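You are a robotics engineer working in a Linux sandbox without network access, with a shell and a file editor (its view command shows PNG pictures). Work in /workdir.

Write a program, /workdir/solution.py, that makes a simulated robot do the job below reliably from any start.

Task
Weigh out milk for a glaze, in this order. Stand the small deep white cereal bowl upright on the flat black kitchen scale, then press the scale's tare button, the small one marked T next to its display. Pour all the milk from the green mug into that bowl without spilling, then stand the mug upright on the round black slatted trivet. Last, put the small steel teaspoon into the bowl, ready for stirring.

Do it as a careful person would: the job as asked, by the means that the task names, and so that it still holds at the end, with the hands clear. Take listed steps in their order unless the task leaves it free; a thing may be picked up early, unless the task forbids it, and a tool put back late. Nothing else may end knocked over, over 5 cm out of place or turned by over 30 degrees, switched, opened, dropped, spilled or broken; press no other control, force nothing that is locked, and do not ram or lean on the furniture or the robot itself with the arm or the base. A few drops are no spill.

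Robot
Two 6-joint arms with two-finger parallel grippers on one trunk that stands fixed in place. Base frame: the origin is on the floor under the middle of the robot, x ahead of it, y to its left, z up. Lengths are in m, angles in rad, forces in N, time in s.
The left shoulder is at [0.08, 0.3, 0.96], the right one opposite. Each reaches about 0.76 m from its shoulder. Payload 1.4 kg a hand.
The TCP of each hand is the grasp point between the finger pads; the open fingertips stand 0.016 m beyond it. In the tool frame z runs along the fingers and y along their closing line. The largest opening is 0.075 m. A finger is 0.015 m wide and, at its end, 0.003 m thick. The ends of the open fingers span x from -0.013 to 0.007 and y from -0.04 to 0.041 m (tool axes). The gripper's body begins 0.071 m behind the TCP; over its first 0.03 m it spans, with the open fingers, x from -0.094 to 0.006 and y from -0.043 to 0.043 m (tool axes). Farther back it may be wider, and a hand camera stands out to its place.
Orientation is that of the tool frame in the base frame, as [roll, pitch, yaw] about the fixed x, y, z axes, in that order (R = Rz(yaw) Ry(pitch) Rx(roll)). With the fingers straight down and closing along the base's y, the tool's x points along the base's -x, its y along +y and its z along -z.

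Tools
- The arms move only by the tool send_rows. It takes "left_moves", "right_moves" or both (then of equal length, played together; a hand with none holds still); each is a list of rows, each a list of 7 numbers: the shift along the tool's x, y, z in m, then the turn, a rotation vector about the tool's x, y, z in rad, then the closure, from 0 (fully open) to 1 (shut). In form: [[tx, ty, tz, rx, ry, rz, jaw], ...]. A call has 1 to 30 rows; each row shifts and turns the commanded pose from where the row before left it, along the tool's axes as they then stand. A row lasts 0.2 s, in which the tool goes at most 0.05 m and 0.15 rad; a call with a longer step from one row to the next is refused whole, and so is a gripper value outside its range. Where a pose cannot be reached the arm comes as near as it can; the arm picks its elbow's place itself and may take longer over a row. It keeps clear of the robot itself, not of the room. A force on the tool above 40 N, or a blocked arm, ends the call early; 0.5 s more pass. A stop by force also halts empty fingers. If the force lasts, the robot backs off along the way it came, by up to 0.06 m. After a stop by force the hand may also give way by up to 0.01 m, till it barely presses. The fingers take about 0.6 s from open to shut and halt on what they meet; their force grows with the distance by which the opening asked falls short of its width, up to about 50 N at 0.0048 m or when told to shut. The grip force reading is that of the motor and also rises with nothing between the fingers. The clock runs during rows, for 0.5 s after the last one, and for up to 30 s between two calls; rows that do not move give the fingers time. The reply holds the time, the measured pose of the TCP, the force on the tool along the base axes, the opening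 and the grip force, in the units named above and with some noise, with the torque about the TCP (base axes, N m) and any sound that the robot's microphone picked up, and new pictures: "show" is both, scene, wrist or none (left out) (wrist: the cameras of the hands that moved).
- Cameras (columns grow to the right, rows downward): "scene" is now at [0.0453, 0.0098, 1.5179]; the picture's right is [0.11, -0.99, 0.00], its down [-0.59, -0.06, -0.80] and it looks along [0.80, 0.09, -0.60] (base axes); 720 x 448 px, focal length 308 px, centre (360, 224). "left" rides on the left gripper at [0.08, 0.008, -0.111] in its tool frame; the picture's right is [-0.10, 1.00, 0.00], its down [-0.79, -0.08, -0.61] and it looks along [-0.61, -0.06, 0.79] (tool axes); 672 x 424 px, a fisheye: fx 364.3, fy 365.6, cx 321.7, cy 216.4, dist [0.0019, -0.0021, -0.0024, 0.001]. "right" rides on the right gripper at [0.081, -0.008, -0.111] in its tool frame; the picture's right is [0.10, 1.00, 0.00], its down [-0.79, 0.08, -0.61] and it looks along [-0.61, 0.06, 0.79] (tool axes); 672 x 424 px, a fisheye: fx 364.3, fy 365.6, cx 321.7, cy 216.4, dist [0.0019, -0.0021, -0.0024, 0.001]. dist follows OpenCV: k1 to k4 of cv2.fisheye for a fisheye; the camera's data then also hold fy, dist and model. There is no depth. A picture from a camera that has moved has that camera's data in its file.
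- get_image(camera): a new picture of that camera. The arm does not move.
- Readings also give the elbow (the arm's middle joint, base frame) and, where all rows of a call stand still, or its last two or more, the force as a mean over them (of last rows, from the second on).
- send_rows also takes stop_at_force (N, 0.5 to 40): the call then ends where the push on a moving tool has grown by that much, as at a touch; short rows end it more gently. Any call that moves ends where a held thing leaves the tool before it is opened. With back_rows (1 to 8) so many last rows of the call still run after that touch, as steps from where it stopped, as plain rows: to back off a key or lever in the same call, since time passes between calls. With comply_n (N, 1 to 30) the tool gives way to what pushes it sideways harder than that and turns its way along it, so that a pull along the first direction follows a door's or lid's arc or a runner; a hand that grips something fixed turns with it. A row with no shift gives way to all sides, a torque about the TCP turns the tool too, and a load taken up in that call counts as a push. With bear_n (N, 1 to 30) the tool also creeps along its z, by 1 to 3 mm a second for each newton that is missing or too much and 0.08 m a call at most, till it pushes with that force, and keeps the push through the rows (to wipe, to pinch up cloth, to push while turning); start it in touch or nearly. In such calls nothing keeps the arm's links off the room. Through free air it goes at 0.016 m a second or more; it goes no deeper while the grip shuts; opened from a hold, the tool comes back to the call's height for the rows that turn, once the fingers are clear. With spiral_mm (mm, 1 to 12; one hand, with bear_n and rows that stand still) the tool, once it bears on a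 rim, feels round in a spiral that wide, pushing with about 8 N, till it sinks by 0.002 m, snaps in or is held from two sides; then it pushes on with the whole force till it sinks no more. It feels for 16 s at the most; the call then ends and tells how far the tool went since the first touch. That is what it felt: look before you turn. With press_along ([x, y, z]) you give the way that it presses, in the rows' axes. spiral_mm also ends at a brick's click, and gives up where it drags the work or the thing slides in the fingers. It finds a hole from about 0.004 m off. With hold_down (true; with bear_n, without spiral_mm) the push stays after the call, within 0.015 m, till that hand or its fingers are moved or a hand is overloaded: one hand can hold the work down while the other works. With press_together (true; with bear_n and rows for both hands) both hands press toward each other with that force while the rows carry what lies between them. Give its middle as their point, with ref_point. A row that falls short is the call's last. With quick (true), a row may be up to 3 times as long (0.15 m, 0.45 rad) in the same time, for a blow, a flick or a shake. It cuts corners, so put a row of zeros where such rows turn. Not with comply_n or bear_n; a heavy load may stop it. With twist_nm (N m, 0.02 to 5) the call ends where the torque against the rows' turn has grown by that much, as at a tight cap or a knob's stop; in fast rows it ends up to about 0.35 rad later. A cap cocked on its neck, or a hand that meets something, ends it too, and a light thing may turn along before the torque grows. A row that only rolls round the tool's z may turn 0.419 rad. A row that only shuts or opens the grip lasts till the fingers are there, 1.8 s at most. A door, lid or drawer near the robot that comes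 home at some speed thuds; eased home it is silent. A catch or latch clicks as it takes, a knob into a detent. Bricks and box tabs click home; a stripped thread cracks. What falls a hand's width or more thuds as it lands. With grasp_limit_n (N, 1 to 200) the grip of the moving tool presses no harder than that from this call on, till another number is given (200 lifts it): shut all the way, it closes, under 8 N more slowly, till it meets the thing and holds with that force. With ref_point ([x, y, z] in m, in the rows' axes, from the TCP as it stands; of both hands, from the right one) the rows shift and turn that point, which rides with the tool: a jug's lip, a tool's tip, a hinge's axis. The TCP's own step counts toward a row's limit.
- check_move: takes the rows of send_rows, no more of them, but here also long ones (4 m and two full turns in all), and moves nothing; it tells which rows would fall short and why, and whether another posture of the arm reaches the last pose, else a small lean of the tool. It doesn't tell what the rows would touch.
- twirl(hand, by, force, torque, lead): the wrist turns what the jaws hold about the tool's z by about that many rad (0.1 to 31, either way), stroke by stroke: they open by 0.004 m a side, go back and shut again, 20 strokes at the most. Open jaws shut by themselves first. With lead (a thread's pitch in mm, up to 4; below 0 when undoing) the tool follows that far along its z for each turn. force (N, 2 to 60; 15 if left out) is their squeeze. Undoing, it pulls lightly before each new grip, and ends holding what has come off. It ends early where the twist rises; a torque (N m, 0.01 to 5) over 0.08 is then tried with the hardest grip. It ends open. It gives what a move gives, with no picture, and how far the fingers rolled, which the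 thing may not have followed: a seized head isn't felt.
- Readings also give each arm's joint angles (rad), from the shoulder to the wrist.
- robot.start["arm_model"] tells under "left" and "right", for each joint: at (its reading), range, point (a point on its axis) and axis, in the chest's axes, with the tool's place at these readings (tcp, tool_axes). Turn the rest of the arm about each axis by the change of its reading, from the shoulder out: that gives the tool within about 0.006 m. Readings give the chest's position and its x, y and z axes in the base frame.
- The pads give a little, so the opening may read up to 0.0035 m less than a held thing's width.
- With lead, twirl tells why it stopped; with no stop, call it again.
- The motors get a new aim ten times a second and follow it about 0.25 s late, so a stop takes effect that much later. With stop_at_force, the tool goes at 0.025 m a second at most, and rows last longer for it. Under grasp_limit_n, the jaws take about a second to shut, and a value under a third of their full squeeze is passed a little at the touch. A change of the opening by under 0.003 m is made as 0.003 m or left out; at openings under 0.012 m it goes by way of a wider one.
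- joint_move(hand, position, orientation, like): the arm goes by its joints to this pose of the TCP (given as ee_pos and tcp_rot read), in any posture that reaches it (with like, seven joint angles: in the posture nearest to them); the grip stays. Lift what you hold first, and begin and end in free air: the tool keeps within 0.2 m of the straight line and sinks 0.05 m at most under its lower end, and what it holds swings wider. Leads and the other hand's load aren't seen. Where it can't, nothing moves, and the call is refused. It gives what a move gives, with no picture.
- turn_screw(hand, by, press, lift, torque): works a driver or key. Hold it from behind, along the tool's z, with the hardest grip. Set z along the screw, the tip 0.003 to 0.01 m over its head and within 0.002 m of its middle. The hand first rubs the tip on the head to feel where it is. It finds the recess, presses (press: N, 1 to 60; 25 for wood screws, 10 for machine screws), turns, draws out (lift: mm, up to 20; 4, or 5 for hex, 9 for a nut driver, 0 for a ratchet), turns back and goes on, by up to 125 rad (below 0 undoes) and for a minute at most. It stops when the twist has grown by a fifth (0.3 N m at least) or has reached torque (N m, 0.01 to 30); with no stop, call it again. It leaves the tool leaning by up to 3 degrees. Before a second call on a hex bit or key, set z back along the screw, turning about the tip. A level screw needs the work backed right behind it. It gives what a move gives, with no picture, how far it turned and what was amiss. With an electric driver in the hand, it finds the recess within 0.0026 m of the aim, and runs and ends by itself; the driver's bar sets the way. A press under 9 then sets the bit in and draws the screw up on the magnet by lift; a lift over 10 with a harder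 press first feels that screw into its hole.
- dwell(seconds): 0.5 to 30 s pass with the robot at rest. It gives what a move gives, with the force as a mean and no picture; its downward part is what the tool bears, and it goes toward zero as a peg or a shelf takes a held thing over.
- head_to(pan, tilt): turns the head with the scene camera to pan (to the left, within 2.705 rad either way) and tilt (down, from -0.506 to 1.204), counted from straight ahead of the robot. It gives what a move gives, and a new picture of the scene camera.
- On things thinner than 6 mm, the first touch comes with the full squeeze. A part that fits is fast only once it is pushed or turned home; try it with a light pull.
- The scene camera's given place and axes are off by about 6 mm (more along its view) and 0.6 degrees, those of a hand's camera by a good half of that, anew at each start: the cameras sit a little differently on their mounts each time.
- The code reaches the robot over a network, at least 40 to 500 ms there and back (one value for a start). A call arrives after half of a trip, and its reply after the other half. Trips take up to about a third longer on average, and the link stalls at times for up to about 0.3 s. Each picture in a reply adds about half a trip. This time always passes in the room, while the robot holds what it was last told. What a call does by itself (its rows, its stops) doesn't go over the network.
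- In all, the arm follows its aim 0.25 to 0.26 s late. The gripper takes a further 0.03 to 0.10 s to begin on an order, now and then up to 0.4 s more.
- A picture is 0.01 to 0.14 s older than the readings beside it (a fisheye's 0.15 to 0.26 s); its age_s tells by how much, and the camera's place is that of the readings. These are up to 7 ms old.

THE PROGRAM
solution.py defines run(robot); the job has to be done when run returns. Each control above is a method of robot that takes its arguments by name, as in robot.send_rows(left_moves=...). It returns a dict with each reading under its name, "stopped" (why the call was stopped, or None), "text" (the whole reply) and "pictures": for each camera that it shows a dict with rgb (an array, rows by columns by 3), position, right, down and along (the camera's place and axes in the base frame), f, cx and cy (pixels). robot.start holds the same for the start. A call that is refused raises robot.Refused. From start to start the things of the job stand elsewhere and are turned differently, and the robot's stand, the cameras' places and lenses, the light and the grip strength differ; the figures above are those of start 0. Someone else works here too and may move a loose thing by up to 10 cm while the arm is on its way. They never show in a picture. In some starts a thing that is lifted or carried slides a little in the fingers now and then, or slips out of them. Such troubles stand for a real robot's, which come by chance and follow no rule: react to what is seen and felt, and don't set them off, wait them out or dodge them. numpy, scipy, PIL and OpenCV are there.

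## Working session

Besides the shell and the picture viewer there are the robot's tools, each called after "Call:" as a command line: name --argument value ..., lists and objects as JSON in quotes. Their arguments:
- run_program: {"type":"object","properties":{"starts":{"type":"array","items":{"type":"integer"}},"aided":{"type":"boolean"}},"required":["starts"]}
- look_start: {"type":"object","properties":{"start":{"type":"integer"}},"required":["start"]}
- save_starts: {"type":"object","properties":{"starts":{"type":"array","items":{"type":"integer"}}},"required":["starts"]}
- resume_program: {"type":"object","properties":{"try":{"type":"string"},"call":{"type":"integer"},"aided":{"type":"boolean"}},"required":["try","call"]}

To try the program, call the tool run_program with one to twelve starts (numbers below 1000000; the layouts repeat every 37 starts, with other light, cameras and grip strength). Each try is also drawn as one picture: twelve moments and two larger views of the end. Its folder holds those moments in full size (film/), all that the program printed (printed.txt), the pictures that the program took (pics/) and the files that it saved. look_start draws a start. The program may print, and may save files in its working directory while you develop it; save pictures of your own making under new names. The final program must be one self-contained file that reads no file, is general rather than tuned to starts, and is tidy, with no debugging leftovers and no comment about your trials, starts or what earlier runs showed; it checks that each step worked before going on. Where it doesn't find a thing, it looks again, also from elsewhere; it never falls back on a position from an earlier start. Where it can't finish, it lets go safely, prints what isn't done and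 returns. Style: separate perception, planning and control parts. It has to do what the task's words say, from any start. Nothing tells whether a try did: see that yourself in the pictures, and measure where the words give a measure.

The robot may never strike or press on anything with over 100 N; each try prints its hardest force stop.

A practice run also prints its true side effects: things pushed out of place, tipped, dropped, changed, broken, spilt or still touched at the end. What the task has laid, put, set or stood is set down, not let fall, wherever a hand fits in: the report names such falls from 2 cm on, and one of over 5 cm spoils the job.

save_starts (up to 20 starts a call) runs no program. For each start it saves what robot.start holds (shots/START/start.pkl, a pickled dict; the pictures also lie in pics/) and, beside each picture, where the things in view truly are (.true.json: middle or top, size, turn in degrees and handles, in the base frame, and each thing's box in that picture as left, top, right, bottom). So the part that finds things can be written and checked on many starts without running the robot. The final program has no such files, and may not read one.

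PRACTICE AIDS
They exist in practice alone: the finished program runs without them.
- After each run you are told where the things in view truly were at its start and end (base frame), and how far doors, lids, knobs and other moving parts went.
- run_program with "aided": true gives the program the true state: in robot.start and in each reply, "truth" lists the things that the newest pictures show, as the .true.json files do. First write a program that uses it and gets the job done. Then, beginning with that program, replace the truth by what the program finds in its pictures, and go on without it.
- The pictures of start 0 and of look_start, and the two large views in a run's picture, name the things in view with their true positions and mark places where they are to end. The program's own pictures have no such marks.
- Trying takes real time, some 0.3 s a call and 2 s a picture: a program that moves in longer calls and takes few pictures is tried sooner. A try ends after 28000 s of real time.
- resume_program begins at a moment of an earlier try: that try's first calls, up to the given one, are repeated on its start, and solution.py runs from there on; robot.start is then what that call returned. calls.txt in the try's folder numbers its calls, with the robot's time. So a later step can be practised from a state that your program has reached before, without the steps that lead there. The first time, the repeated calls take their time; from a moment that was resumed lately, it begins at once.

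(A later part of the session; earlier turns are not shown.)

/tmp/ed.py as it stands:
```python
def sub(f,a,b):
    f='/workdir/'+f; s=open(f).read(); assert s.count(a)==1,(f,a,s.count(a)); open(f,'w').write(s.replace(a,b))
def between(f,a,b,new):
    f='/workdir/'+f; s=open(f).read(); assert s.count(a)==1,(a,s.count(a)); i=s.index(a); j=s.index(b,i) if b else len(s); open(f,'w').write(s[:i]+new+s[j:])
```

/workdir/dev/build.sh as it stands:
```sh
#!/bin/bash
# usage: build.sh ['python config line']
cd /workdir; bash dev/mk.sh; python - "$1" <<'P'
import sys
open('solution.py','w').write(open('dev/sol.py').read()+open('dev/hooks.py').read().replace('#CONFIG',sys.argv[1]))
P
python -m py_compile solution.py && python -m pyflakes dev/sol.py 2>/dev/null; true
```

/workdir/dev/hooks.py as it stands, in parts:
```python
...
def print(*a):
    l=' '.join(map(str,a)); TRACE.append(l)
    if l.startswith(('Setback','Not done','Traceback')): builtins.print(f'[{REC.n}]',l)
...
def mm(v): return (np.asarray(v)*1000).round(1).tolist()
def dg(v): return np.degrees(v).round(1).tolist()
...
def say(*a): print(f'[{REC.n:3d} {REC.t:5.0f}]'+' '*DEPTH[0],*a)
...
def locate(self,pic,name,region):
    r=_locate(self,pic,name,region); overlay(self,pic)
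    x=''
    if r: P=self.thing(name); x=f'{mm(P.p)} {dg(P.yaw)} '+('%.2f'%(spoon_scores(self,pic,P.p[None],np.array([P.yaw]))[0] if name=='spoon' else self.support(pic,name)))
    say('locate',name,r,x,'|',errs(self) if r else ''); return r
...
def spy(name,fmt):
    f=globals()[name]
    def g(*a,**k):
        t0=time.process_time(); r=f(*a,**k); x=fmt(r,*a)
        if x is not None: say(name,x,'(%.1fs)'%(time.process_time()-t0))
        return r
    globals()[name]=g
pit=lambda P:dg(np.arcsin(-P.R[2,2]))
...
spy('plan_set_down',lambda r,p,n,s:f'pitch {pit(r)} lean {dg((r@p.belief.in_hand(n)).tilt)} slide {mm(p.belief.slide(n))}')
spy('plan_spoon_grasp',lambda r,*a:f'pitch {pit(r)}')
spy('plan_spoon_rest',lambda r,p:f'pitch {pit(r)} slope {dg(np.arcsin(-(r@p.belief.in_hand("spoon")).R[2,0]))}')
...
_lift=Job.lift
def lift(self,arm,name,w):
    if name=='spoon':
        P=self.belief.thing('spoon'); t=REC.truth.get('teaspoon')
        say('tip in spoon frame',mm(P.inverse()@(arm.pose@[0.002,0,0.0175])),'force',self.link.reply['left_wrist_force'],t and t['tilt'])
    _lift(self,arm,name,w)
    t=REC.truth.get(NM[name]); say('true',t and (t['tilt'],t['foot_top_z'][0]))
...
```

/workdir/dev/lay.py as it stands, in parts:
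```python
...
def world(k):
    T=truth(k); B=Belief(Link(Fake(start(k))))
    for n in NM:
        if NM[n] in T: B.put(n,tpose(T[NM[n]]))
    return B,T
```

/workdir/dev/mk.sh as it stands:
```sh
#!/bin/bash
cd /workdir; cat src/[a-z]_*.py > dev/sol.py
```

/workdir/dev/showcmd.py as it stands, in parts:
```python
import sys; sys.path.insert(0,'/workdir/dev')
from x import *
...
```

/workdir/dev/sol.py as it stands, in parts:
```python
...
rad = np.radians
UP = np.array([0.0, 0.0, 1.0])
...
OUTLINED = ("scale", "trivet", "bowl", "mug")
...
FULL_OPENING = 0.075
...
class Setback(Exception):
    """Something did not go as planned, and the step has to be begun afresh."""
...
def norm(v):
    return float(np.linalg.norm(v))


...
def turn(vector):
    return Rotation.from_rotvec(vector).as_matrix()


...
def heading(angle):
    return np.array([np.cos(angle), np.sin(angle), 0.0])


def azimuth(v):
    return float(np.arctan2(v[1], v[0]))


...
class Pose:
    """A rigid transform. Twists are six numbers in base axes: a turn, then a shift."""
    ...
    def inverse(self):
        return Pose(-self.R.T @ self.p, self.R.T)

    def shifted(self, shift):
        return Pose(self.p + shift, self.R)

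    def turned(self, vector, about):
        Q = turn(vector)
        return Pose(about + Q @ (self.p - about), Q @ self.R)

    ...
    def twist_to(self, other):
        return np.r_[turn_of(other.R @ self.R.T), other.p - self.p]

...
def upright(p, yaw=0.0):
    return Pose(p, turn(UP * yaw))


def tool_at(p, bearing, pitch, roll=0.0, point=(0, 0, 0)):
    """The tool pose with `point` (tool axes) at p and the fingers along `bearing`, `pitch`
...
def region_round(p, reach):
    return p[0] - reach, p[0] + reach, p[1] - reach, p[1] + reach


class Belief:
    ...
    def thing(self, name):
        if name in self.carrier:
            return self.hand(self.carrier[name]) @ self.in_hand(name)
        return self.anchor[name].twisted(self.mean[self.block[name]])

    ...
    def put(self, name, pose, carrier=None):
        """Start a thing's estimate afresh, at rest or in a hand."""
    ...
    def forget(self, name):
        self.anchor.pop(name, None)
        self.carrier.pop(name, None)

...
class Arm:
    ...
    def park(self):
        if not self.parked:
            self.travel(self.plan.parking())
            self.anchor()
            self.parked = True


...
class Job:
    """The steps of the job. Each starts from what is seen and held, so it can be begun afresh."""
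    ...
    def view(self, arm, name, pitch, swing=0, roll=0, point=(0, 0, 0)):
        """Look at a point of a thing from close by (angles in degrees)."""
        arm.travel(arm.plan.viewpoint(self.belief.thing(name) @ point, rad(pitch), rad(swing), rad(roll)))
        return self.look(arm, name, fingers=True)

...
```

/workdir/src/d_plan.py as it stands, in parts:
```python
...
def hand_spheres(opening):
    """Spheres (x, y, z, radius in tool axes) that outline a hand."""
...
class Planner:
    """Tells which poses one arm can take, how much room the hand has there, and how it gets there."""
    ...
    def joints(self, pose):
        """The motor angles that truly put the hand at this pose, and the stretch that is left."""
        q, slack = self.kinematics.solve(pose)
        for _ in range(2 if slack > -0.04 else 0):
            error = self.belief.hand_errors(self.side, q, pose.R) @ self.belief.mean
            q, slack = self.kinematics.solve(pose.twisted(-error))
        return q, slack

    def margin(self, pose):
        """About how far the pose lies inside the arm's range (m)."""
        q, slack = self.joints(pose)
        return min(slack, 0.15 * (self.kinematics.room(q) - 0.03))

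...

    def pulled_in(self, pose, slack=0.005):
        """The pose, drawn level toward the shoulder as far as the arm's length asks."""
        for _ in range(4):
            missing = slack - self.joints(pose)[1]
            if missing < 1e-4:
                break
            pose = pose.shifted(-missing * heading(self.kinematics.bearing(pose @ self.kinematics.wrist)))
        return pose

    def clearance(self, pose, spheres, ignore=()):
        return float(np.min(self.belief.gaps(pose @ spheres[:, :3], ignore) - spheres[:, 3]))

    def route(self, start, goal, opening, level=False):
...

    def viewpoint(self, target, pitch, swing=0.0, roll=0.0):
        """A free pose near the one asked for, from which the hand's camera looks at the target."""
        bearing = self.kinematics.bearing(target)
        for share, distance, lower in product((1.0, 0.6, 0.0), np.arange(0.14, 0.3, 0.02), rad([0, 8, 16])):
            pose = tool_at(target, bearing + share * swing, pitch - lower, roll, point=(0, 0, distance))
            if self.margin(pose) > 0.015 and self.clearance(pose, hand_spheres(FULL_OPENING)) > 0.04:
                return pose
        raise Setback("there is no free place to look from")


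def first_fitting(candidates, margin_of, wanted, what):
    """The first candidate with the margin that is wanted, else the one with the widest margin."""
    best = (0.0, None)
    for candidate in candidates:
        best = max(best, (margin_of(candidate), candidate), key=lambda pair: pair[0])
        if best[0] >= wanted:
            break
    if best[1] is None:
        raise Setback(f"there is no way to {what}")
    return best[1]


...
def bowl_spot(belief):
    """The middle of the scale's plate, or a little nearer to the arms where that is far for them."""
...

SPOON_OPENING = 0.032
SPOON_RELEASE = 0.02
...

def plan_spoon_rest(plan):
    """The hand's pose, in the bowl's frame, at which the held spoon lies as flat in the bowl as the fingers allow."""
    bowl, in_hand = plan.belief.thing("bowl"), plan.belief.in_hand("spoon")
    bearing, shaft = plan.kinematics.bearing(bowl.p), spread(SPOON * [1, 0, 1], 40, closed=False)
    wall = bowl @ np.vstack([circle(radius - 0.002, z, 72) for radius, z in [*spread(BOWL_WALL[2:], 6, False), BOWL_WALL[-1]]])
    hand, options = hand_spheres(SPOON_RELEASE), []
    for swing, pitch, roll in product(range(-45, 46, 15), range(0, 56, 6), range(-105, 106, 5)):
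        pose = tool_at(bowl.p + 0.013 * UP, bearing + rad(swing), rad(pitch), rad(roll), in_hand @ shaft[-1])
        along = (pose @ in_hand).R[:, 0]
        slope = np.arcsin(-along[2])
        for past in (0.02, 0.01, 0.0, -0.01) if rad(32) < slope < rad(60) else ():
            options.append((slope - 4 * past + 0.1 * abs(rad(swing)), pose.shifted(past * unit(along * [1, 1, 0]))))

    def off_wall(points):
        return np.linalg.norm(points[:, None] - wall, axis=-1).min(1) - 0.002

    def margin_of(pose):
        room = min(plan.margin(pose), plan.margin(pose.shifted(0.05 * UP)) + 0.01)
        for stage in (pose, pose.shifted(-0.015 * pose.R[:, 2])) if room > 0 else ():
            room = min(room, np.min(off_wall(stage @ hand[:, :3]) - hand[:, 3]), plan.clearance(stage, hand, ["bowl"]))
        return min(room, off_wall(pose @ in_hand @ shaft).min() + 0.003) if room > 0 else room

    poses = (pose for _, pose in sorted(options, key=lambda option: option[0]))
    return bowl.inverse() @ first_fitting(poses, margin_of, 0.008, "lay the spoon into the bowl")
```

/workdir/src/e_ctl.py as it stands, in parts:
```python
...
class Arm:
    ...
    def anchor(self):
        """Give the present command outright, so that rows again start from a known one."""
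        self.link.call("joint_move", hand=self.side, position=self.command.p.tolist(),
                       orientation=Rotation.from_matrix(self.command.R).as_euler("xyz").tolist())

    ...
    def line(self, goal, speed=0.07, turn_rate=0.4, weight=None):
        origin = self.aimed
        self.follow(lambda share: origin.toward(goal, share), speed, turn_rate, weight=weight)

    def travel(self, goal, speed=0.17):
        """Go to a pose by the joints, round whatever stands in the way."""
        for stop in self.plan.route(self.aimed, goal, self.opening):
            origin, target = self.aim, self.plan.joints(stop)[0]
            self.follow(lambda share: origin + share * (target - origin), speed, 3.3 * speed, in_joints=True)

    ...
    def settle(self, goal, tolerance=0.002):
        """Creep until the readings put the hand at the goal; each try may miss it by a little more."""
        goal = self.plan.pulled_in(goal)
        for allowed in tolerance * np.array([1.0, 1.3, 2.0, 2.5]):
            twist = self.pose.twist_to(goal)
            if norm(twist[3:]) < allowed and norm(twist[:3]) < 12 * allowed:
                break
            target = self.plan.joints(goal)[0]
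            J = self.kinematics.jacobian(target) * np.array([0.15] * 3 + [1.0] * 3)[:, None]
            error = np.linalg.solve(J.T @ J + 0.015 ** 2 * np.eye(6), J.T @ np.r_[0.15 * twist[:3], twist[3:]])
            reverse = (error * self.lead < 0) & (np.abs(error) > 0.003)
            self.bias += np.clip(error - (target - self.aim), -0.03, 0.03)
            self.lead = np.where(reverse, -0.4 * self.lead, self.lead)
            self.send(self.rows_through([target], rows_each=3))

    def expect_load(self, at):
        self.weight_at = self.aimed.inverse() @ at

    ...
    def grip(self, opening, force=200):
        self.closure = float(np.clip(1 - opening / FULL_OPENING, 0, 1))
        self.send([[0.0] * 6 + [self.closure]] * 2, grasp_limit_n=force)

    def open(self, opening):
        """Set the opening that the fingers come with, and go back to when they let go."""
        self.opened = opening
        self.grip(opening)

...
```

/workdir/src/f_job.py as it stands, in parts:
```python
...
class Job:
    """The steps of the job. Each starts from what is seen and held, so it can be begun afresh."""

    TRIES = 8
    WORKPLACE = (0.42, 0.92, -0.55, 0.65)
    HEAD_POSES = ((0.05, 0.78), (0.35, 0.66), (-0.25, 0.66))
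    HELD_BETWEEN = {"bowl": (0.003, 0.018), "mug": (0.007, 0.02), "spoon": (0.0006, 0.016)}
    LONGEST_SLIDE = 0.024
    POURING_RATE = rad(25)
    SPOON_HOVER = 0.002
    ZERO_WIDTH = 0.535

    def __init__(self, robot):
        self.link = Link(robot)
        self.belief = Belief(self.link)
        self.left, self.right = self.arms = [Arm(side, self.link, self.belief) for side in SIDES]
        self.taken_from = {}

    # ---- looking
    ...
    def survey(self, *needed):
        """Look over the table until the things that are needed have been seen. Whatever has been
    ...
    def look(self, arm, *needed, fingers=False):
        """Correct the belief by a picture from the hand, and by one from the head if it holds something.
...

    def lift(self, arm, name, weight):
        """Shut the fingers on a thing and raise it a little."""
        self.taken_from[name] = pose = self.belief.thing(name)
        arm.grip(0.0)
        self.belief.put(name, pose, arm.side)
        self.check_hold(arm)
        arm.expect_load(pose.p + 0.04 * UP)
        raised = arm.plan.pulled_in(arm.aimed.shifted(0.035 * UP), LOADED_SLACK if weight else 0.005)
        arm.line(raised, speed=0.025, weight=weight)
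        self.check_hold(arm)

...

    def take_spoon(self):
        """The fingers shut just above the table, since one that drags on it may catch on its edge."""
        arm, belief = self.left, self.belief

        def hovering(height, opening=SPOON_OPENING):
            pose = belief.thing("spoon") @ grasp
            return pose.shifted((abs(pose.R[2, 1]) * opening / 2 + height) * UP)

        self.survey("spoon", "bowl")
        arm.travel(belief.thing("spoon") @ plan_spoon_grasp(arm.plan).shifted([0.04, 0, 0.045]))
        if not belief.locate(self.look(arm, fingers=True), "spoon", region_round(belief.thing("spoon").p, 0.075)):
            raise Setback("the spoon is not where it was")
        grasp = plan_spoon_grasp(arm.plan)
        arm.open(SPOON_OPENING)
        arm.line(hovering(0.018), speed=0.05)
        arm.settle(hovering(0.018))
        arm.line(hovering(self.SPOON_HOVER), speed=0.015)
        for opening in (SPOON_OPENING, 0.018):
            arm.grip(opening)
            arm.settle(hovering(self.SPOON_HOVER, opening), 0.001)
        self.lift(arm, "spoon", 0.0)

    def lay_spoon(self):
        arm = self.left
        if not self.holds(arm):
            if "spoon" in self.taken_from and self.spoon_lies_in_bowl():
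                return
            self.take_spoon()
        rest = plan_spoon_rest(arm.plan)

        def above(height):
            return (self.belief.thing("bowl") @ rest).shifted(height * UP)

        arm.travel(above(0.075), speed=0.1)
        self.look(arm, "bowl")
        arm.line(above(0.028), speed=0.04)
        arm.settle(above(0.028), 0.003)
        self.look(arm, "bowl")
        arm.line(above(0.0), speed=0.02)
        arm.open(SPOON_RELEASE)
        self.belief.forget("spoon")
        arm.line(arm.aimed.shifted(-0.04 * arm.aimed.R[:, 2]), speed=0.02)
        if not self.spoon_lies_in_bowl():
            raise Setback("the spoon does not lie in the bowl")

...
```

View /tmp/m.png

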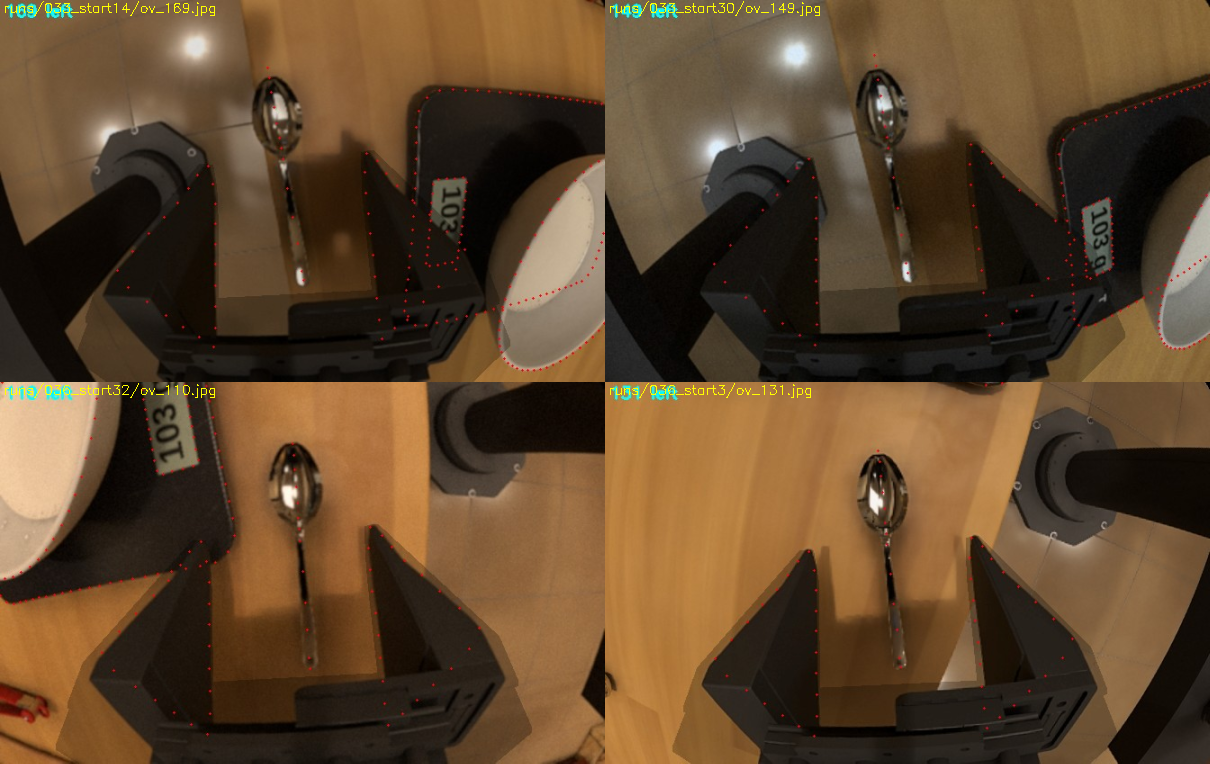

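```bash
cd /workdir; cp -r src dev/src_036; cat dev/ed.py; cat > /tmp/e.py <<'E'
import sys; sys.path.insert(0,'/workdir/dev')
from ed import *
D='/workdir/src/d_plan.py'; F='/workdir/src/f_job.py'; C='/workdir/src/e_ctl.py'
between(D,'    def viewpoint(','def first_fitting','''    def viewpoint(self, target, pitch, swing=0.0, roll=0.0):
        """A free pose near the one asked for, from which the hand's camera looks at the target."""
        bearing, spheres = self.kinematics.bearing(target), hand_spheres(FULL_OPENING)
        choices = product(rad([0, 20]), (1.0, 0.6, 0.0), np.arange(0.14, 0.3, 0.02), rad([0, 8, 16]))
        poses = (tool_at(target, bearing + share * swing, pitch - lower - more, roll, point=(0, 0, distance))
                 for more, share, distance, lower in choices)
        return first_fitting(poses, lambda pose: min(self.margin(pose), self.clearance(pose, spheres) - 0.025),
                             0.015, "look from close by")


''')
between(D,'SPOON_OPENING = ','def plan_spoon_rest','''SPOON_OPENING = 0.024
SPOON_RELEASE = 0.02
SPOON_HELD_AT = -0.016
FINGER_END = np.array([[-0.008, 0.0, 0.018], [0.007, 0.0, 0.018]])


def plan_spoon_grasp(plan):
    """The pose, in the spoon's frame, that has the shut fingers' ends on the table under its arched handle.
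    The finger toward the robot should be the higher one, or it may catch on the table's edge."""
    spoon = plan.belief.thing("spoon")
    safe_side = -8 * np.sin(spoon.yaw)
    choices = sorted(product((12, 20, 28), range(-32, 33, 4), range(-24, 25, 4)),
                     key=lambda c: 0.7 * abs(c[0] - 12) + abs(c[1] - safe_side) + 0.7 * abs(c[2]))
    turns = (turn(UP * rad(skew)) @ turn([rad(aside), 0, 0]) @ turn([0, -rad(lean), 0]) @ np.diag([1, -1, -1])
             for lean, aside, skew in choices)
    grasps = (Pose([SPOON_HELD_AT, 0, 0] - np.r_[0.011 * R[:2, 2], min(FINGER_END @ R[2])], R) for R in turns)

    def margin_of(grasp):
        room = plan.clearance(spoon @ grasp, hand_spheres(SPOON_OPENING), ["spoon", "table"])
        return min(room, plan.margin(spoon @ grasp), plan.margin((spoon @ grasp).shifted(0.02 * UP)) + 0.003)

    return first_fitting(grasps, margin_of, 0.006, "take the spoon")


''')
between(F,'    def take_spoon(','    def lay_spoon','''    def take_spoon(self):
        """The fingers come to rest lightly on the table and shut gently, so as not to flip the spoon."""
        arm, belief = self.left, self.belief
        self.survey("spoon", "bowl")
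        arm.travel(belief.thing("spoon") @ plan_spoon_grasp(arm.plan).shifted([0.04, 0, 0.045]))
        if not belief.locate(self.look(arm, fingers=True), "spoon", region_round(belief.thing("spoon").p, 0.075)):
            raise Setback("the spoon is not where it was")
        grasp = belief.thing("spoon") @ plan_spoon_grasp(arm.plan)
        arm.open(SPOON_OPENING)
        for height, speed in ((0.022, 0.05), (0.009, 0.015)):
            arm.line(grasp.shifted(height * UP), speed)
            arm.settle(grasp.shifted(height * UP))
        arm.expect_load(grasp.p)
        arm.line(grasp, speed=0.015, weight=-0.7)
        self.lift(arm, "spoon", 0.0, force=7.5)

''')
sub(F,'def lift(self, arm, name, weight):','def lift(self, arm, name, weight, force=200):')
sub(F,'''        arm.grip(0.0)
        self.belief.put(name, pose, arm.side)''','''        arm.grip(0.0, force)
        self.belief.put(name, pose, arm.side)''')
sub(F,'    SPOON_HOVER = 0.002\n','')
sub(C,'''            self.bias += np.clip(error - (target - self.aim), -0.03, 0.03)
''','''            self.bias = np.clip(self.bias + error - (target - self.aim), -self.FRICTION - 0.005, self.FRICTION + 0.005)
''')
sub('/workdir/dev/hooks.py','def lift(self,arm,name,w):','def lift(self,arm,name,w,**k):')
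sub('/workdir/dev/hooks.py','_lift(self,arm,name,w)','_lift(self,arm,name,w,**k)')
sub('/workdir/dev/hooks.py',"spy('plan_spoon_grasp',lambda r,*a:f'pitch {pit(r)}')","spy('plan_spoon_grasp',lambda r,p:f'pitch {pit(r)} near finger up {dg(np.arcsin((lambda y:-np.sign(y[0])*y[2])((p.belief.thing(\"spoon\")@r).R[:,1])))} lean {dg(np.arcsin(r.R[2,0]))}')")
E
python /tmp/e.py; dev/mk.sh; cd dev; cat lay.py; cat > t_spg.py <<'E'
from lay import *
for k in range(37):
    B,T=world(k); L,R=Planner('left',B),Planner('right',B)
    spot=bowl_spot(B); B.put('bowl',upright(spot)); B.put('mug',B.thing('trivet').shifted(.018*UP))
    g=plan_spoon_grasp(L); P=B.thing('spoon')@g; y=P.R[:,1]
    o=[k,mm(B.thing('spoon').p[:2]),dg(B.thing('spoon').yaw),'near up',dg(np.arcsin(-np.sign(y[0])*y[2])),'lean',dg(np.arcsin(g.R[2,0])),'skew',dg(azimuth(g.R[:,0])),'m',mm(L.margin(P))]
    B.forget('spoon'); B.anchor['spoon']=g.inverse(); B.carrier['spoon']='left'
    r=B.thing('bowl')@plan_spoon_rest(L); s=r@g.inverse(); print(*o,'slope',dg(np.arcsin(-s.R[2,0])),flush=True)
E
OMP_NUM_THREADS=1 python t_spg.py
```

```text
def sub(f,a,b):
    f='/workdir/'+f; s=open(f).read(); assert s.count(a)==1,(f,a,s.count(a)); open(f,'w').write(s.replace(a,b))
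def between(f,a,b,new):
    f='/workdir/'+f; s=open(f).read(); assert s.count(a)==1,(a,s.count(a)); i=s.index(a); j=s.index(b,i) if b else len(s); open(f,'w').write(s[:i]+new+s[j:])
from harn import *
import json
class Fake:
    Refused=ValueError
    def __init__(s,st): s.start=st
def truth(k):
    d=json.load(open(f'/workdir/shots/{k}/pics/000_scene.true.json'))['things']; return {t['name']:t for t in d}
def start(k): return pickle.load(open(f'/workdir/shots/{k}/start.pkl','rb'))
def world(k):
    T=truth(k); B=Belief(Link(Fake(start(k))))
    for n in NM:
        if NM[n] in T: B.put(n,tpose(T[NM[n]]))
    return B,T
0 [551. 180.] 90.0 near up -16.0 lean 19.2 skew 5.7 m 12.2 slope 48.3
1 [560. 261.] 99.0 near up -12.0 lean 19.5 skew 0.3 m 12.0 slope 47.2
2 [540. 130.] 90.0 near up -16.0 lean 19.2 skew -2.3 m 12.6 slope 44.8
3 [538. 241.] -69.0 near up 0.0 lean 20.0 skew 0.0 m 28.6 slope 46.3
4 [507.  55.] -109.0 near up 0.0 lean 20.0 skew 4.0 m 17.0 slope 47.6
5 [523. 107.] -77.0 near up 0.0 lean 20.0 skew -4.0 m 16.1 slope 44.2
6 [555. 220.] 95.0 near up -16.0 lean 19.2 skew 5.7 m 14.9 slope 47.6
7 [523. 307.] -115.0 near up -16.0 lean 19.2 skew -5.7 m 19.9 slope 47.6
8 [514. 201.] 90.0 near up -8.0 lean 19.8 skew 2.9 m 23.3 slope 48.3
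9 [540. 208.] 90.0 near up -8.0 lean 19.8 skew -1.1 m 16.0 slope 43.9
10 [498. 180.] 90.0 near up -8.0 lean 19.8 skew 2.9 m 22.5 slope 46.3
11 [511. 314.] -108.0 near up -8.0 lean 19.8 skew 1.1 m 22.6 slope 43.9
12 [535. 197.] -68.0 near up 0.0 lean 20.0 skew 0.0 m 9.7 slope 48.3
13 [527. 148.] 77.0 near up -8.0 lean 19.8 skew 2.9 m 19.4 slope 48.3
14 [491. 180.] 90.0 near up -4.0 lean 19.9 skew -2.5 m 17.3 slope 44.0
15 [490. 180.] 90.0 near up -4.0 lean 19.9 skew -2.5 m 17.8 slope 44.0
16 [511. 245.] -72.0 near up 0.0 lean 20.0 skew 0.0 m 40.0 slope 48.3
17 [554. 403.] -92.0 near up -16.0 lean 19.2 skew -5.7 m 12.8 slope 46.3
18 [551. 124.] 76.0 near up -12.0 lean 19.5 skew 0.3 m 13.1 slope 43.8
19 [521. 236.] -97.0 near up 0.0 lean 20.0 skew 0.0 m 18.0 slope 47.6
20 [503. 239.] -98.0 near up 0.0 lean 20.0 skew 0.0 m 26.8 slope 47.6
21 [545. 207.] 89.0 near up -8.0 lean 19.8 skew -1.1 m 13.7 slope 43.9
22 [496. 130.] 90.0 near up -12.0 lean 19.5 skew 0.3 m 23.3 slope 43.8
23 [504. 108.] 94.0 near up -16.0 lean 19.2 skew -2.3 m 15.8 slope 43.9
24 [506. 116.] -75.0 near up 0.0 lean 20.0 skew -4.0 m 12.3 slope 47.6
25 [529. 155.] -82.0 near up 0.0 lean 20.0 skew 0.0 m 36.1 slope 47.6
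26 [509. 180.] 90.0 near up -4.0 lean 19.9 skew -6.5 m 16.3 slope 44.4
27 [493. 180.] 90.0 near up -4.0 lean 19.9 skew -2.5 m 16.1 slope 44.0
28 [551. 139.] 93.0 near up -16.0 lean 19.2 skew -6.3 m 10.8 slope 45.0
29 [552. 180.] 90.0 near up -16.0 lean 19.2 skew 5.7 m 11.2 slope 47.6
30 [495. 209.] 86.0 near up -0.0 lean 20.0 skew -4.0 m 19.4 slope 44.2
31 [493. 180.] 90.0 near up -4.0 lean 19.9 skew -2.5 m 16.0 slope 44.0
32 [556. 215.] -87.0 near up 0.0 lean 20.0 skew 0.0 m 21.6 slope 48.3
33 [559. 180.] 90.0 near up -12.0 lean 19.5 skew -3.7 m 9.9 slope 44.0
34 [556. 180.] 90.0 near up -12.0 lean 19.5 skew -3.7 m 12.7 slope 44.0
35 [512. 268.] -69.0 near up 0.0 lean 20.0 skew 0.0 m 39.8 slope 47.6
36 [611. 185.] -93.0 near up -12.0 lean 19.5 skew -0.3 m 10.9 slope 48.8Traceback (most recent call last):
  File "/tmp/e.py", line 4, in <module>
    between(D,'    def viewpoint(','def first_fitting','''    def viewpoint(self, target, pitch, swing=0.0, roll=0.0):
    ~~~~~~~^^^^^^^^^^^^^^^^^^^^^^^^^^^^^^^^^^^^^^^^^^^^^^^^^^^^^^^^^^^^^^^^^^^^^^^^^^^^^^^^^^^^^^^^^^^^^^^^^^^^^^^^^^^
            """A free pose near the one asked for, from which the hand's camera looks at the target."""
            ^^^^^^^^^^^^^^^^^^^^^^^^^^^^^^^^^^^^^^^^^^^^^^^^^^^^^^^^^^^^^^^^^^^^^^^^^^^^^^^^^^^^^^^^^^^
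    ...<7 lines>...
    
    
    ''')
    ^^^^
  File "/workdir/dev/ed.py", line 4, in between
    f='/workdir/'+f; s=open(f).read(); assert s.count(a)==1,(a,s.count(a)); i=s.index(a); j=s.index(b,i) if b else len(s); open(f,'w').write(s[:i]+new+s[j:])
                       ~~~~^^^
FileNotFoundError: [Errno 2] No such file or directory: '/workdir//workdir/src/d_plan.py'
```

```bash
cd /workdir; diff -rq src dev/src_036; sed -i "s#'/workdir/src/#'src/#g; s#'/workdir/dev/hooks.py'#'dev/hooks.py'#g" /tmp/e.py; python /tmp/e.py && dev/mk.sh && cd dev && OMP_NUM_THREADS=1 python t_spg.py
```

```text
0 [551. 180.] 90.0 near up -12.0 lean 11.7 skew 2.5 m 11.4 slope 44.7
1 [560. 261.] 99.0 near up -12.0 lean 11.7 skew 2.5 m 15.6 slope 44.7
2 [540. 130.] 90.0 near up -16.0 lean 11.5 skew 3.4 m 10.3 slope 44.7
3 [538. 241.] -69.0 near up -8.0 lean 11.9 skew -1.7 m 21.7 slope 43.0
4 [507.  55.] -109.0 near up -8.0 lean 11.9 skew -1.7 m 37.6 slope 44.7
5 [523. 107.] -77.0 near up -8.0 lean 11.9 skew -5.7 m 9.8 slope 42.6
6 [555. 220.] 95.0 near up -12.0 lean 11.7 skew 2.5 m 14.3 slope 43.0
7 [523. 307.] -115.0 near up -8.0 lean 11.9 skew 2.3 m 17.6 slope 43.3
8 [514. 201.] 90.0 near up -8.0 lean 11.9 skew 1.7 m 36.7 slope 43.0
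9 [540. 208.] 90.0 near up -8.0 lean 11.9 skew 1.7 m 17.4 slope 43.0
10 [498. 180.] 90.0 near up -8.0 lean 11.9 skew 1.7 m 38.4 slope 43.0
11 [511. 314.] -108.0 near up -8.0 lean 11.9 skew -1.7 m 31.8 slope 43.0
12 [535. 197.] -68.0 near up -8.0 lean 11.9 skew -5.7 m 14.8 slope 44.1
13 [527. 148.] 77.0 near up -8.0 lean 11.9 skew 1.7 m 26.5 slope 44.7
14 [491. 180.] 90.0 near up -8.0 lean 11.9 skew 1.7 m 41.6 slope 43.0
15 [490. 180.] 90.0 near up -8.0 lean 11.9 skew 1.7 m 42.0 slope 43.0
16 [511. 245.] -72.0 near up -8.0 lean 11.9 skew -1.7 m 32.4 slope 44.7
17 [554. 403.] -92.0 near up -12.0 lean 11.7 skew -2.5 m 12.0 slope 43.0
18 [551. 124.] 76.0 near up -12.0 lean 11.7 skew 2.5 m 12.8 slope 44.7
19 [521. 236.] -97.0 near up -8.0 lean 11.9 skew -1.7 m 60.6 slope 43.0
20 [503. 239.] -98.0 near up -8.0 lean 11.9 skew -1.7 m 66.4 slope 43.0
21 [545. 207.] 89.0 near up -8.0 lean 11.9 skew 1.7 m 14.6 slope 43.0
22 [496. 130.] 90.0 near up -8.0 lean 11.9 skew -2.3 m 23.4 slope 43.3
23 [504. 108.] 94.0 near up -16.0 lean 11.5 skew 3.4 m 17.0 slope 43.0
24 [506. 116.] -75.0 near up -8.0 lean 11.9 skew -9.7 m 17.2 slope 47.8
25 [529. 155.] -82.0 near up -8.0 lean 11.9 skew -1.7 m 29.3 slope 43.0
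26 [509. 180.] 90.0 near up -8.0 lean 11.9 skew 1.7 m 31.7 slope 43.0
27 [493. 180.] 90.0 near up -8.0 lean 11.9 skew 1.7 m 40.7 slope 43.0
28 [551. 139.] 93.0 near up -20.0 lean 11.3 skew 4.2 m 13.8 slope 44.7
29 [552. 180.] 90.0 near up -12.0 lean 11.7 skew 2.5 m 10.3 slope 43.0
30 [495. 209.] 86.0 near up -8.0 lean 11.9 skew 1.7 m 55.9 slope 43.0
31 [493. 180.] 90.0 near up -8.0 lean 11.9 skew 1.7 m 40.6 slope 43.0
32 [556. 215.] -87.0 near up -8.0 lean 11.9 skew -1.7 m 48.9 slope 43.0
33 [559. 180.] 90.0 near up -12.0 lean 11.7 skew -1.5 m 11.6 slope 45.1
34 [556. 180.] 90.0 near up -12.0 lean 11.7 skew -1.5 m 14.5 slope 45.1
35 [512. 268.] -69.0 near up -8.0 lean 11.9 skew -1.7 m 32.2 slope 43.0
36 [611. 185.] -93.0 near up -16.0 lean 11.5 skew -3.4 m 19.5 slope 51.0/workdir/dev/sol.py:1256: RuntimeWarning: invalid value encountered in arcsin
  slope = np.arcsin(-along[2])
```

```bash
cd /workdir; python - <<'E'
import sys; sys.path.insert(0,'/workdir/dev')
from ed import *
sub('src/d_plan.py','safe_side = -8 * np.sin','safe_side = 8 * np.sin')
sub('src/d_plan.py','slope = np.arcsin(-along[2])','slope = np.arctan2(-along[2], norm(along[:2]))')
E
dev/mk.sh && cd dev && OMP_NUM_THREADS=1 python t_spg.py
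```

```text
0 [551. 180.] 90.0 near up -12.0 lean 11.7 skew 2.5 m 11.4 slope 44.7
1 [560. 261.] 99.0 near up -12.0 lean 11.7 skew 2.5 m 15.6 slope 44.7
2 [540. 130.] 90.0 near up -16.0 lean 11.5 skew 3.4 m 10.3 slope 44.7
3 [538. 241.] -69.0 near up 8.0 lean 11.9 skew 1.7 m 19.4 slope 43.0
4 [507.  55.] -109.0 near up -4.0 lean 12.0 skew -0.8 m 21.5 slope 44.7
5 [523. 107.] -77.0 near up 8.0 lean 19.8 skew 2.9 m 7.0 slope 43.6
6 [555. 220.] 95.0 near up -12.0 lean 11.7 skew 2.5 m 14.3 slope 43.0
7 [523. 307.] -115.0 near up -8.0 lean 11.9 skew 2.3 m 17.6 slope 43.3
8 [514. 201.] 90.0 near up -4.0 lean 12.0 skew -3.2 m 24.1 slope 43.7
9 [540. 208.] 90.0 near up -8.0 lean 11.9 skew 1.7 m 17.4 slope 43.0
10 [498. 180.] 90.0 near up -4.0 lean 12.0 skew 0.8 m 18.8 slope 43.0
11 [511. 314.] -108.0 near up -4.0 lean 12.0 skew 3.2 m 19.4 slope 41.2
12 [535. 197.] -68.0 near up 8.0 lean 11.9 skew 1.7 m 8.1 slope 44.7
13 [527. 148.] 77.0 near up -4.0 lean 12.0 skew -3.2 m 17.5 slope 43.7
14 [491. 180.] 90.0 near up -4.0 lean 12.0 skew 0.8 m 22.9 slope 43.0
15 [490. 180.] 90.0 near up -4.0 lean 12.0 skew 0.8 m 23.5 slope 43.0
16 [511. 245.] -72.0 near up 8.0 lean 11.9 skew 1.7 m 28.9 slope 44.7
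17 [554. 403.] -92.0 near up -12.0 lean 11.7 skew -2.5 m 12.0 slope 43.0
18 [551. 124.] 76.0 near up -12.0 lean 11.7 skew 2.5 m 12.8 slope 44.7
19 [521. 236.] -97.0 near up 0.0 lean 12.0 skew 0.0 m 20.5 slope 43.0
20 [503. 239.] -98.0 near up 4.0 lean 12.0 skew 4.8 m 16.0 slope 41.6
21 [545. 207.] 89.0 near up -8.0 lean 11.9 skew 1.7 m 14.6 slope 43.0
22 [496. 130.] 90.0 near up -8.0 lean 11.9 skew -2.3 m 23.4 slope 43.3
23 [504. 108.] 94.0 near up -16.0 lean 11.5 skew 3.4 m 17.0 slope 43.0
24 [506. 116.] -75.0 near up 8.0 lean 11.9 skew -2.3 m 10.4 slope 43.6
25 [529. 155.] -82.0 near up 4.0 lean 12.0 skew 0.8 m 28.4 slope 43.0
26 [509. 180.] 90.0 near up -4.0 lean 12.0 skew -3.2 m 18.8 slope 41.2
27 [493. 180.] 90.0 near up -4.0 lean 12.0 skew 0.8 m 21.8 slope 43.0
28 [551. 139.] 93.0 near up -20.0 lean 11.3 skew 4.2 m 13.8 slope 44.7
29 [552. 180.] 90.0 near up -12.0 lean 11.7 skew 2.5 m 10.3 slope 43.0
30 [495. 209.] 86.0 near up -0.0 lean 12.0 skew 0.0 m 18.9 slope 43.0
31 [493. 180.] 90.0 near up -4.0 lean 12.0 skew 0.8 m 21.7 slope 43.0
32 [556. 215.] -87.0 near up 0.0 lean 12.0 skew 4.0 m 23.2 slope 43.9
33 [559. 180.] 90.0 near up -12.0 lean 11.7 skew -1.5 m 11.6 slope 45.1
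34 [556. 180.] 90.0 near up -12.0 lean 11.7 skew -1.5 m 14.5 slope 45.1
35 [512. 268.] -69.0 near up 8.0 lean 11.9 skew 1.7 m 29.6 slope 43.0
36 [611. 185.] -93.0 near up -16.0 lean 11.5 skew -3.4 m 19.5 slope 51.0
```

```bash
cd /workdir; python - <<'E'
import sys; sys.path.insert(0,'/workdir/dev')
from ed import *
between('src/d_plan.py','    def pulled_in(','    def clearance','''    def pulled_in(self, pose, slack=0.005):
        """The pose, drawn level toward the shoulder and tipped up as far as the arm's length and its wrist ask."""
        for _ in range(5):
            q, spare = self.joints(pose)
            missing, overbent = max(slack - spare, 0), max(q[3] - self.kinematics.limits[3, 1] + 0.04, 0)
            if missing < 1e-4 and overbent < 1e-3:
                break
            out = heading(self.kinematics.bearing(pose @ self.kinematics.wrist))
            pose = pose.turned(0.35 * overbent * np.cross(out, UP), pose.p).shifted(-missing * out)
        return pose

''')
sub('src/d_plan.py','''        return min(room, plan.margin(spoon @ grasp), plan.margin((spoon @ grasp).shifted(0.02 * UP)) + 0.003)
''','''        return min(room, plan.margin(spoon @ grasp), plan.margin((spoon @ grasp).shifted(0.01 * UP)) + 0.003)
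''')
E
dev/mk.sh && cd dev && OMP_NUM_THREADS=1 python t_spg.py | cut -c1-75 | paste - - ; cat > /tmp/t.py <<'E'
import sys; sys.path.insert(0,'/workdir/dev')
from lay import *
B,T=world(14); L=Planner('left',B); P=B.thing('spoon')@plan_spoon_grasp(L)
for h in (0,.01,.02,.035,.05,.08):
    Q=P.shifted(h*UP); Z=L.pulled_in(Q); print(h,dg(L.joints(Q)[0]),dg(L.joints(Z)[0]),mm(Z.p-Q.p),dg(norm(Q.twist_to(Z)[:3])))
E
python /tmp/t.py
```

```text
0 [551. 180.] 90.0 near up -12.0 lean 11.7 skew 2.5 m 11.4 slope 44.7	1 [560. 261.] 99.0 near up -12.0 lean 11.7 skew 2.5 m 15.6 slope 44.7
2 [540. 130.] 90.0 near up -16.0 lean 11.5 skew 3.4 m 10.3 slope 44.7	3 [538. 241.] -69.0 near up 8.0 lean 11.9 skew 1.7 m 19.4 slope 43.0
4 [507.  55.] -109.0 near up -4.0 lean 12.0 skew -0.8 m 21.5 slope 44.7	5 [523. 107.] -77.0 near up 8.0 lean 11.9 skew -2.3 m 14.2 slope 43.3
6 [555. 220.] 95.0 near up -12.0 lean 11.7 skew 2.5 m 14.3 slope 43.0	7 [523. 307.] -115.0 near up -8.0 lean 11.9 skew 2.3 m 17.6 slope 43.3
8 [514. 201.] 90.0 near up -4.0 lean 12.0 skew 0.8 m 16.6 slope 43.0	9 [540. 208.] 90.0 near up -8.0 lean 11.9 skew 1.7 m 17.4 slope 43.0
10 [498. 180.] 90.0 near up -4.0 lean 12.0 skew 0.8 m 18.8 slope 43.0	11 [511. 314.] -108.0 near up -4.0 lean 12.0 skew -0.8 m 12.1 slope 43.0
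12 [535. 197.] -68.0 near up 8.0 lean 11.9 skew 1.7 m 8.1 slope 44.7	13 [527. 148.] 77.0 near up -4.0 lean 12.0 skew -3.2 m 17.5 slope 43.7
14 [491. 180.] 90.0 near up -4.0 lean 12.0 skew 0.8 m 22.9 slope 43.0	15 [490. 180.] 90.0 near up -0.0 lean 12.0 skew -4.0 m 9.8 slope 43.9
16 [511. 245.] -72.0 near up 8.0 lean 11.9 skew 1.7 m 28.9 slope 44.7	17 [554. 403.] -92.0 near up -12.0 lean 11.7 skew -2.5 m 12.0 slope 43.0
18 [551. 124.] 76.0 near up -12.0 lean 11.7 skew 2.5 m 12.8 slope 44.7	19 [521. 236.] -97.0 near up 0.0 lean 12.0 skew 0.0 m 20.5 slope 43.0
20 [503. 239.] -98.0 near up 4.0 lean 12.0 skew 0.8 m 9.8 slope 43.0	21 [545. 207.] 89.0 near up -8.0 lean 11.9 skew 1.7 m 14.6 slope 43.0
22 [496. 130.] 90.0 near up -8.0 lean 11.9 skew 1.7 m 15.4 slope 43.0	23 [504. 108.] 94.0 near up -12.0 lean 11.7 skew -1.5 m 11.3 slope 43.2
24 [506. 116.] -75.0 near up 8.0 lean 11.9 skew -2.3 m 10.4 slope 43.6	25 [529. 155.] -82.0 near up 8.0 lean 11.9 skew 5.7 m 14.9 slope 42.6
26 [509. 180.] 90.0 near up -4.0 lean 12.0 skew 0.8 m 10.7 slope 43.0	27 [493. 180.] 90.0 near up -4.0 lean 12.0 skew 0.8 m 21.8 slope 43.0
28 [551. 139.] 93.0 near up -16.0 lean 11.5 skew -0.6 m 7.6 slope 45.0	29 [552. 180.] 90.0 near up -12.0 lean 11.7 skew 2.5 m 10.3 slope 43.0
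30 [495. 209.] 86.0 near up -0.0 lean 12.0 skew 0.0 m 18.9 slope 43.0	31 [493. 180.] 90.0 near up -4.0 lean 12.0 skew 0.8 m 21.7 slope 43.0
32 [556. 215.] -87.0 near up 0.0 lean 12.0 skew 0.0 m 15.6 slope 43.0	33 [559. 180.] 90.0 near up -12.0 lean 11.7 skew -1.5 m 11.6 slope 45.1
34 [556. 180.] 90.0 near up -12.0 lean 11.7 skew 2.5 m 7.3 slope 43.0	35 [512. 268.] -69.0 near up 8.0 lean 11.9 skew 1.7 m 29.6 slope 43.0
36 [611. 185.] -93.0 near up -12.0 lean 11.7 skew 1.5 m 9.3 slope 46.3	
0 [ 27.2  50.1  54.4  77.5 102.5 -62.1] [ 27.2  50.1  54.4  77.5 102.5 -62.1] [0. 0. 0.] 0.0
0.01 [ 27.2  50.1  52.1  79.8 102.5 -62.1] [ 27.2  50.1  52.1  79.8 102.5 -62.1] [0. 0. 0.] 0.0
0.02 [ 27.2  50.3  49.5  82.2 102.5 -62.1] [ 27.2  50.3  49.5  82.2 102.5 -62.1] [0. 0. 0.] 0.0
0.035 [ 27.2  50.9  45.   86.1 102.5 -62.1] [ 27.2  50.6  45.5  85.7 102.5 -62.1] [0. 0. 0.] 0.2
0.05 [ 27.2  52.1  39.3  90.6 102.5 -62.1] [ 27.2  48.5  45.7  85.8 102.5 -62.1] [0. 0. 0.] 2.1
0.08 [ 27.2  61.6  13.8 106.7 102.5 -62.1] [ 27.2  40.6  52.3  81.8 102.5 -62.1] [-5.2  2.7  0. ] 7.3
```

```bash
cd /workdir; cat > dev/p_spoon.py <<'E'
Job.TRIES=3
def _sb(self):
    self.survey(*OUTLINED,"spoon"); arm=self.left
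    arm.grip(0.0,7.5); say('EMPTY',mm(arm.opening)); arm.open(FULL_OPENING)
    self.view(arm,"scale",60); self.view(arm,"bowl",65,-15,-50); arm.park()
Job.stand_bowl=_sb
Job.press_tare=Job.pour_milk=Job.stand_mug=lambda self:None
E
dev/build.sh "$(cat dev/p_spoon.py)"
```

```text
(no output)
```

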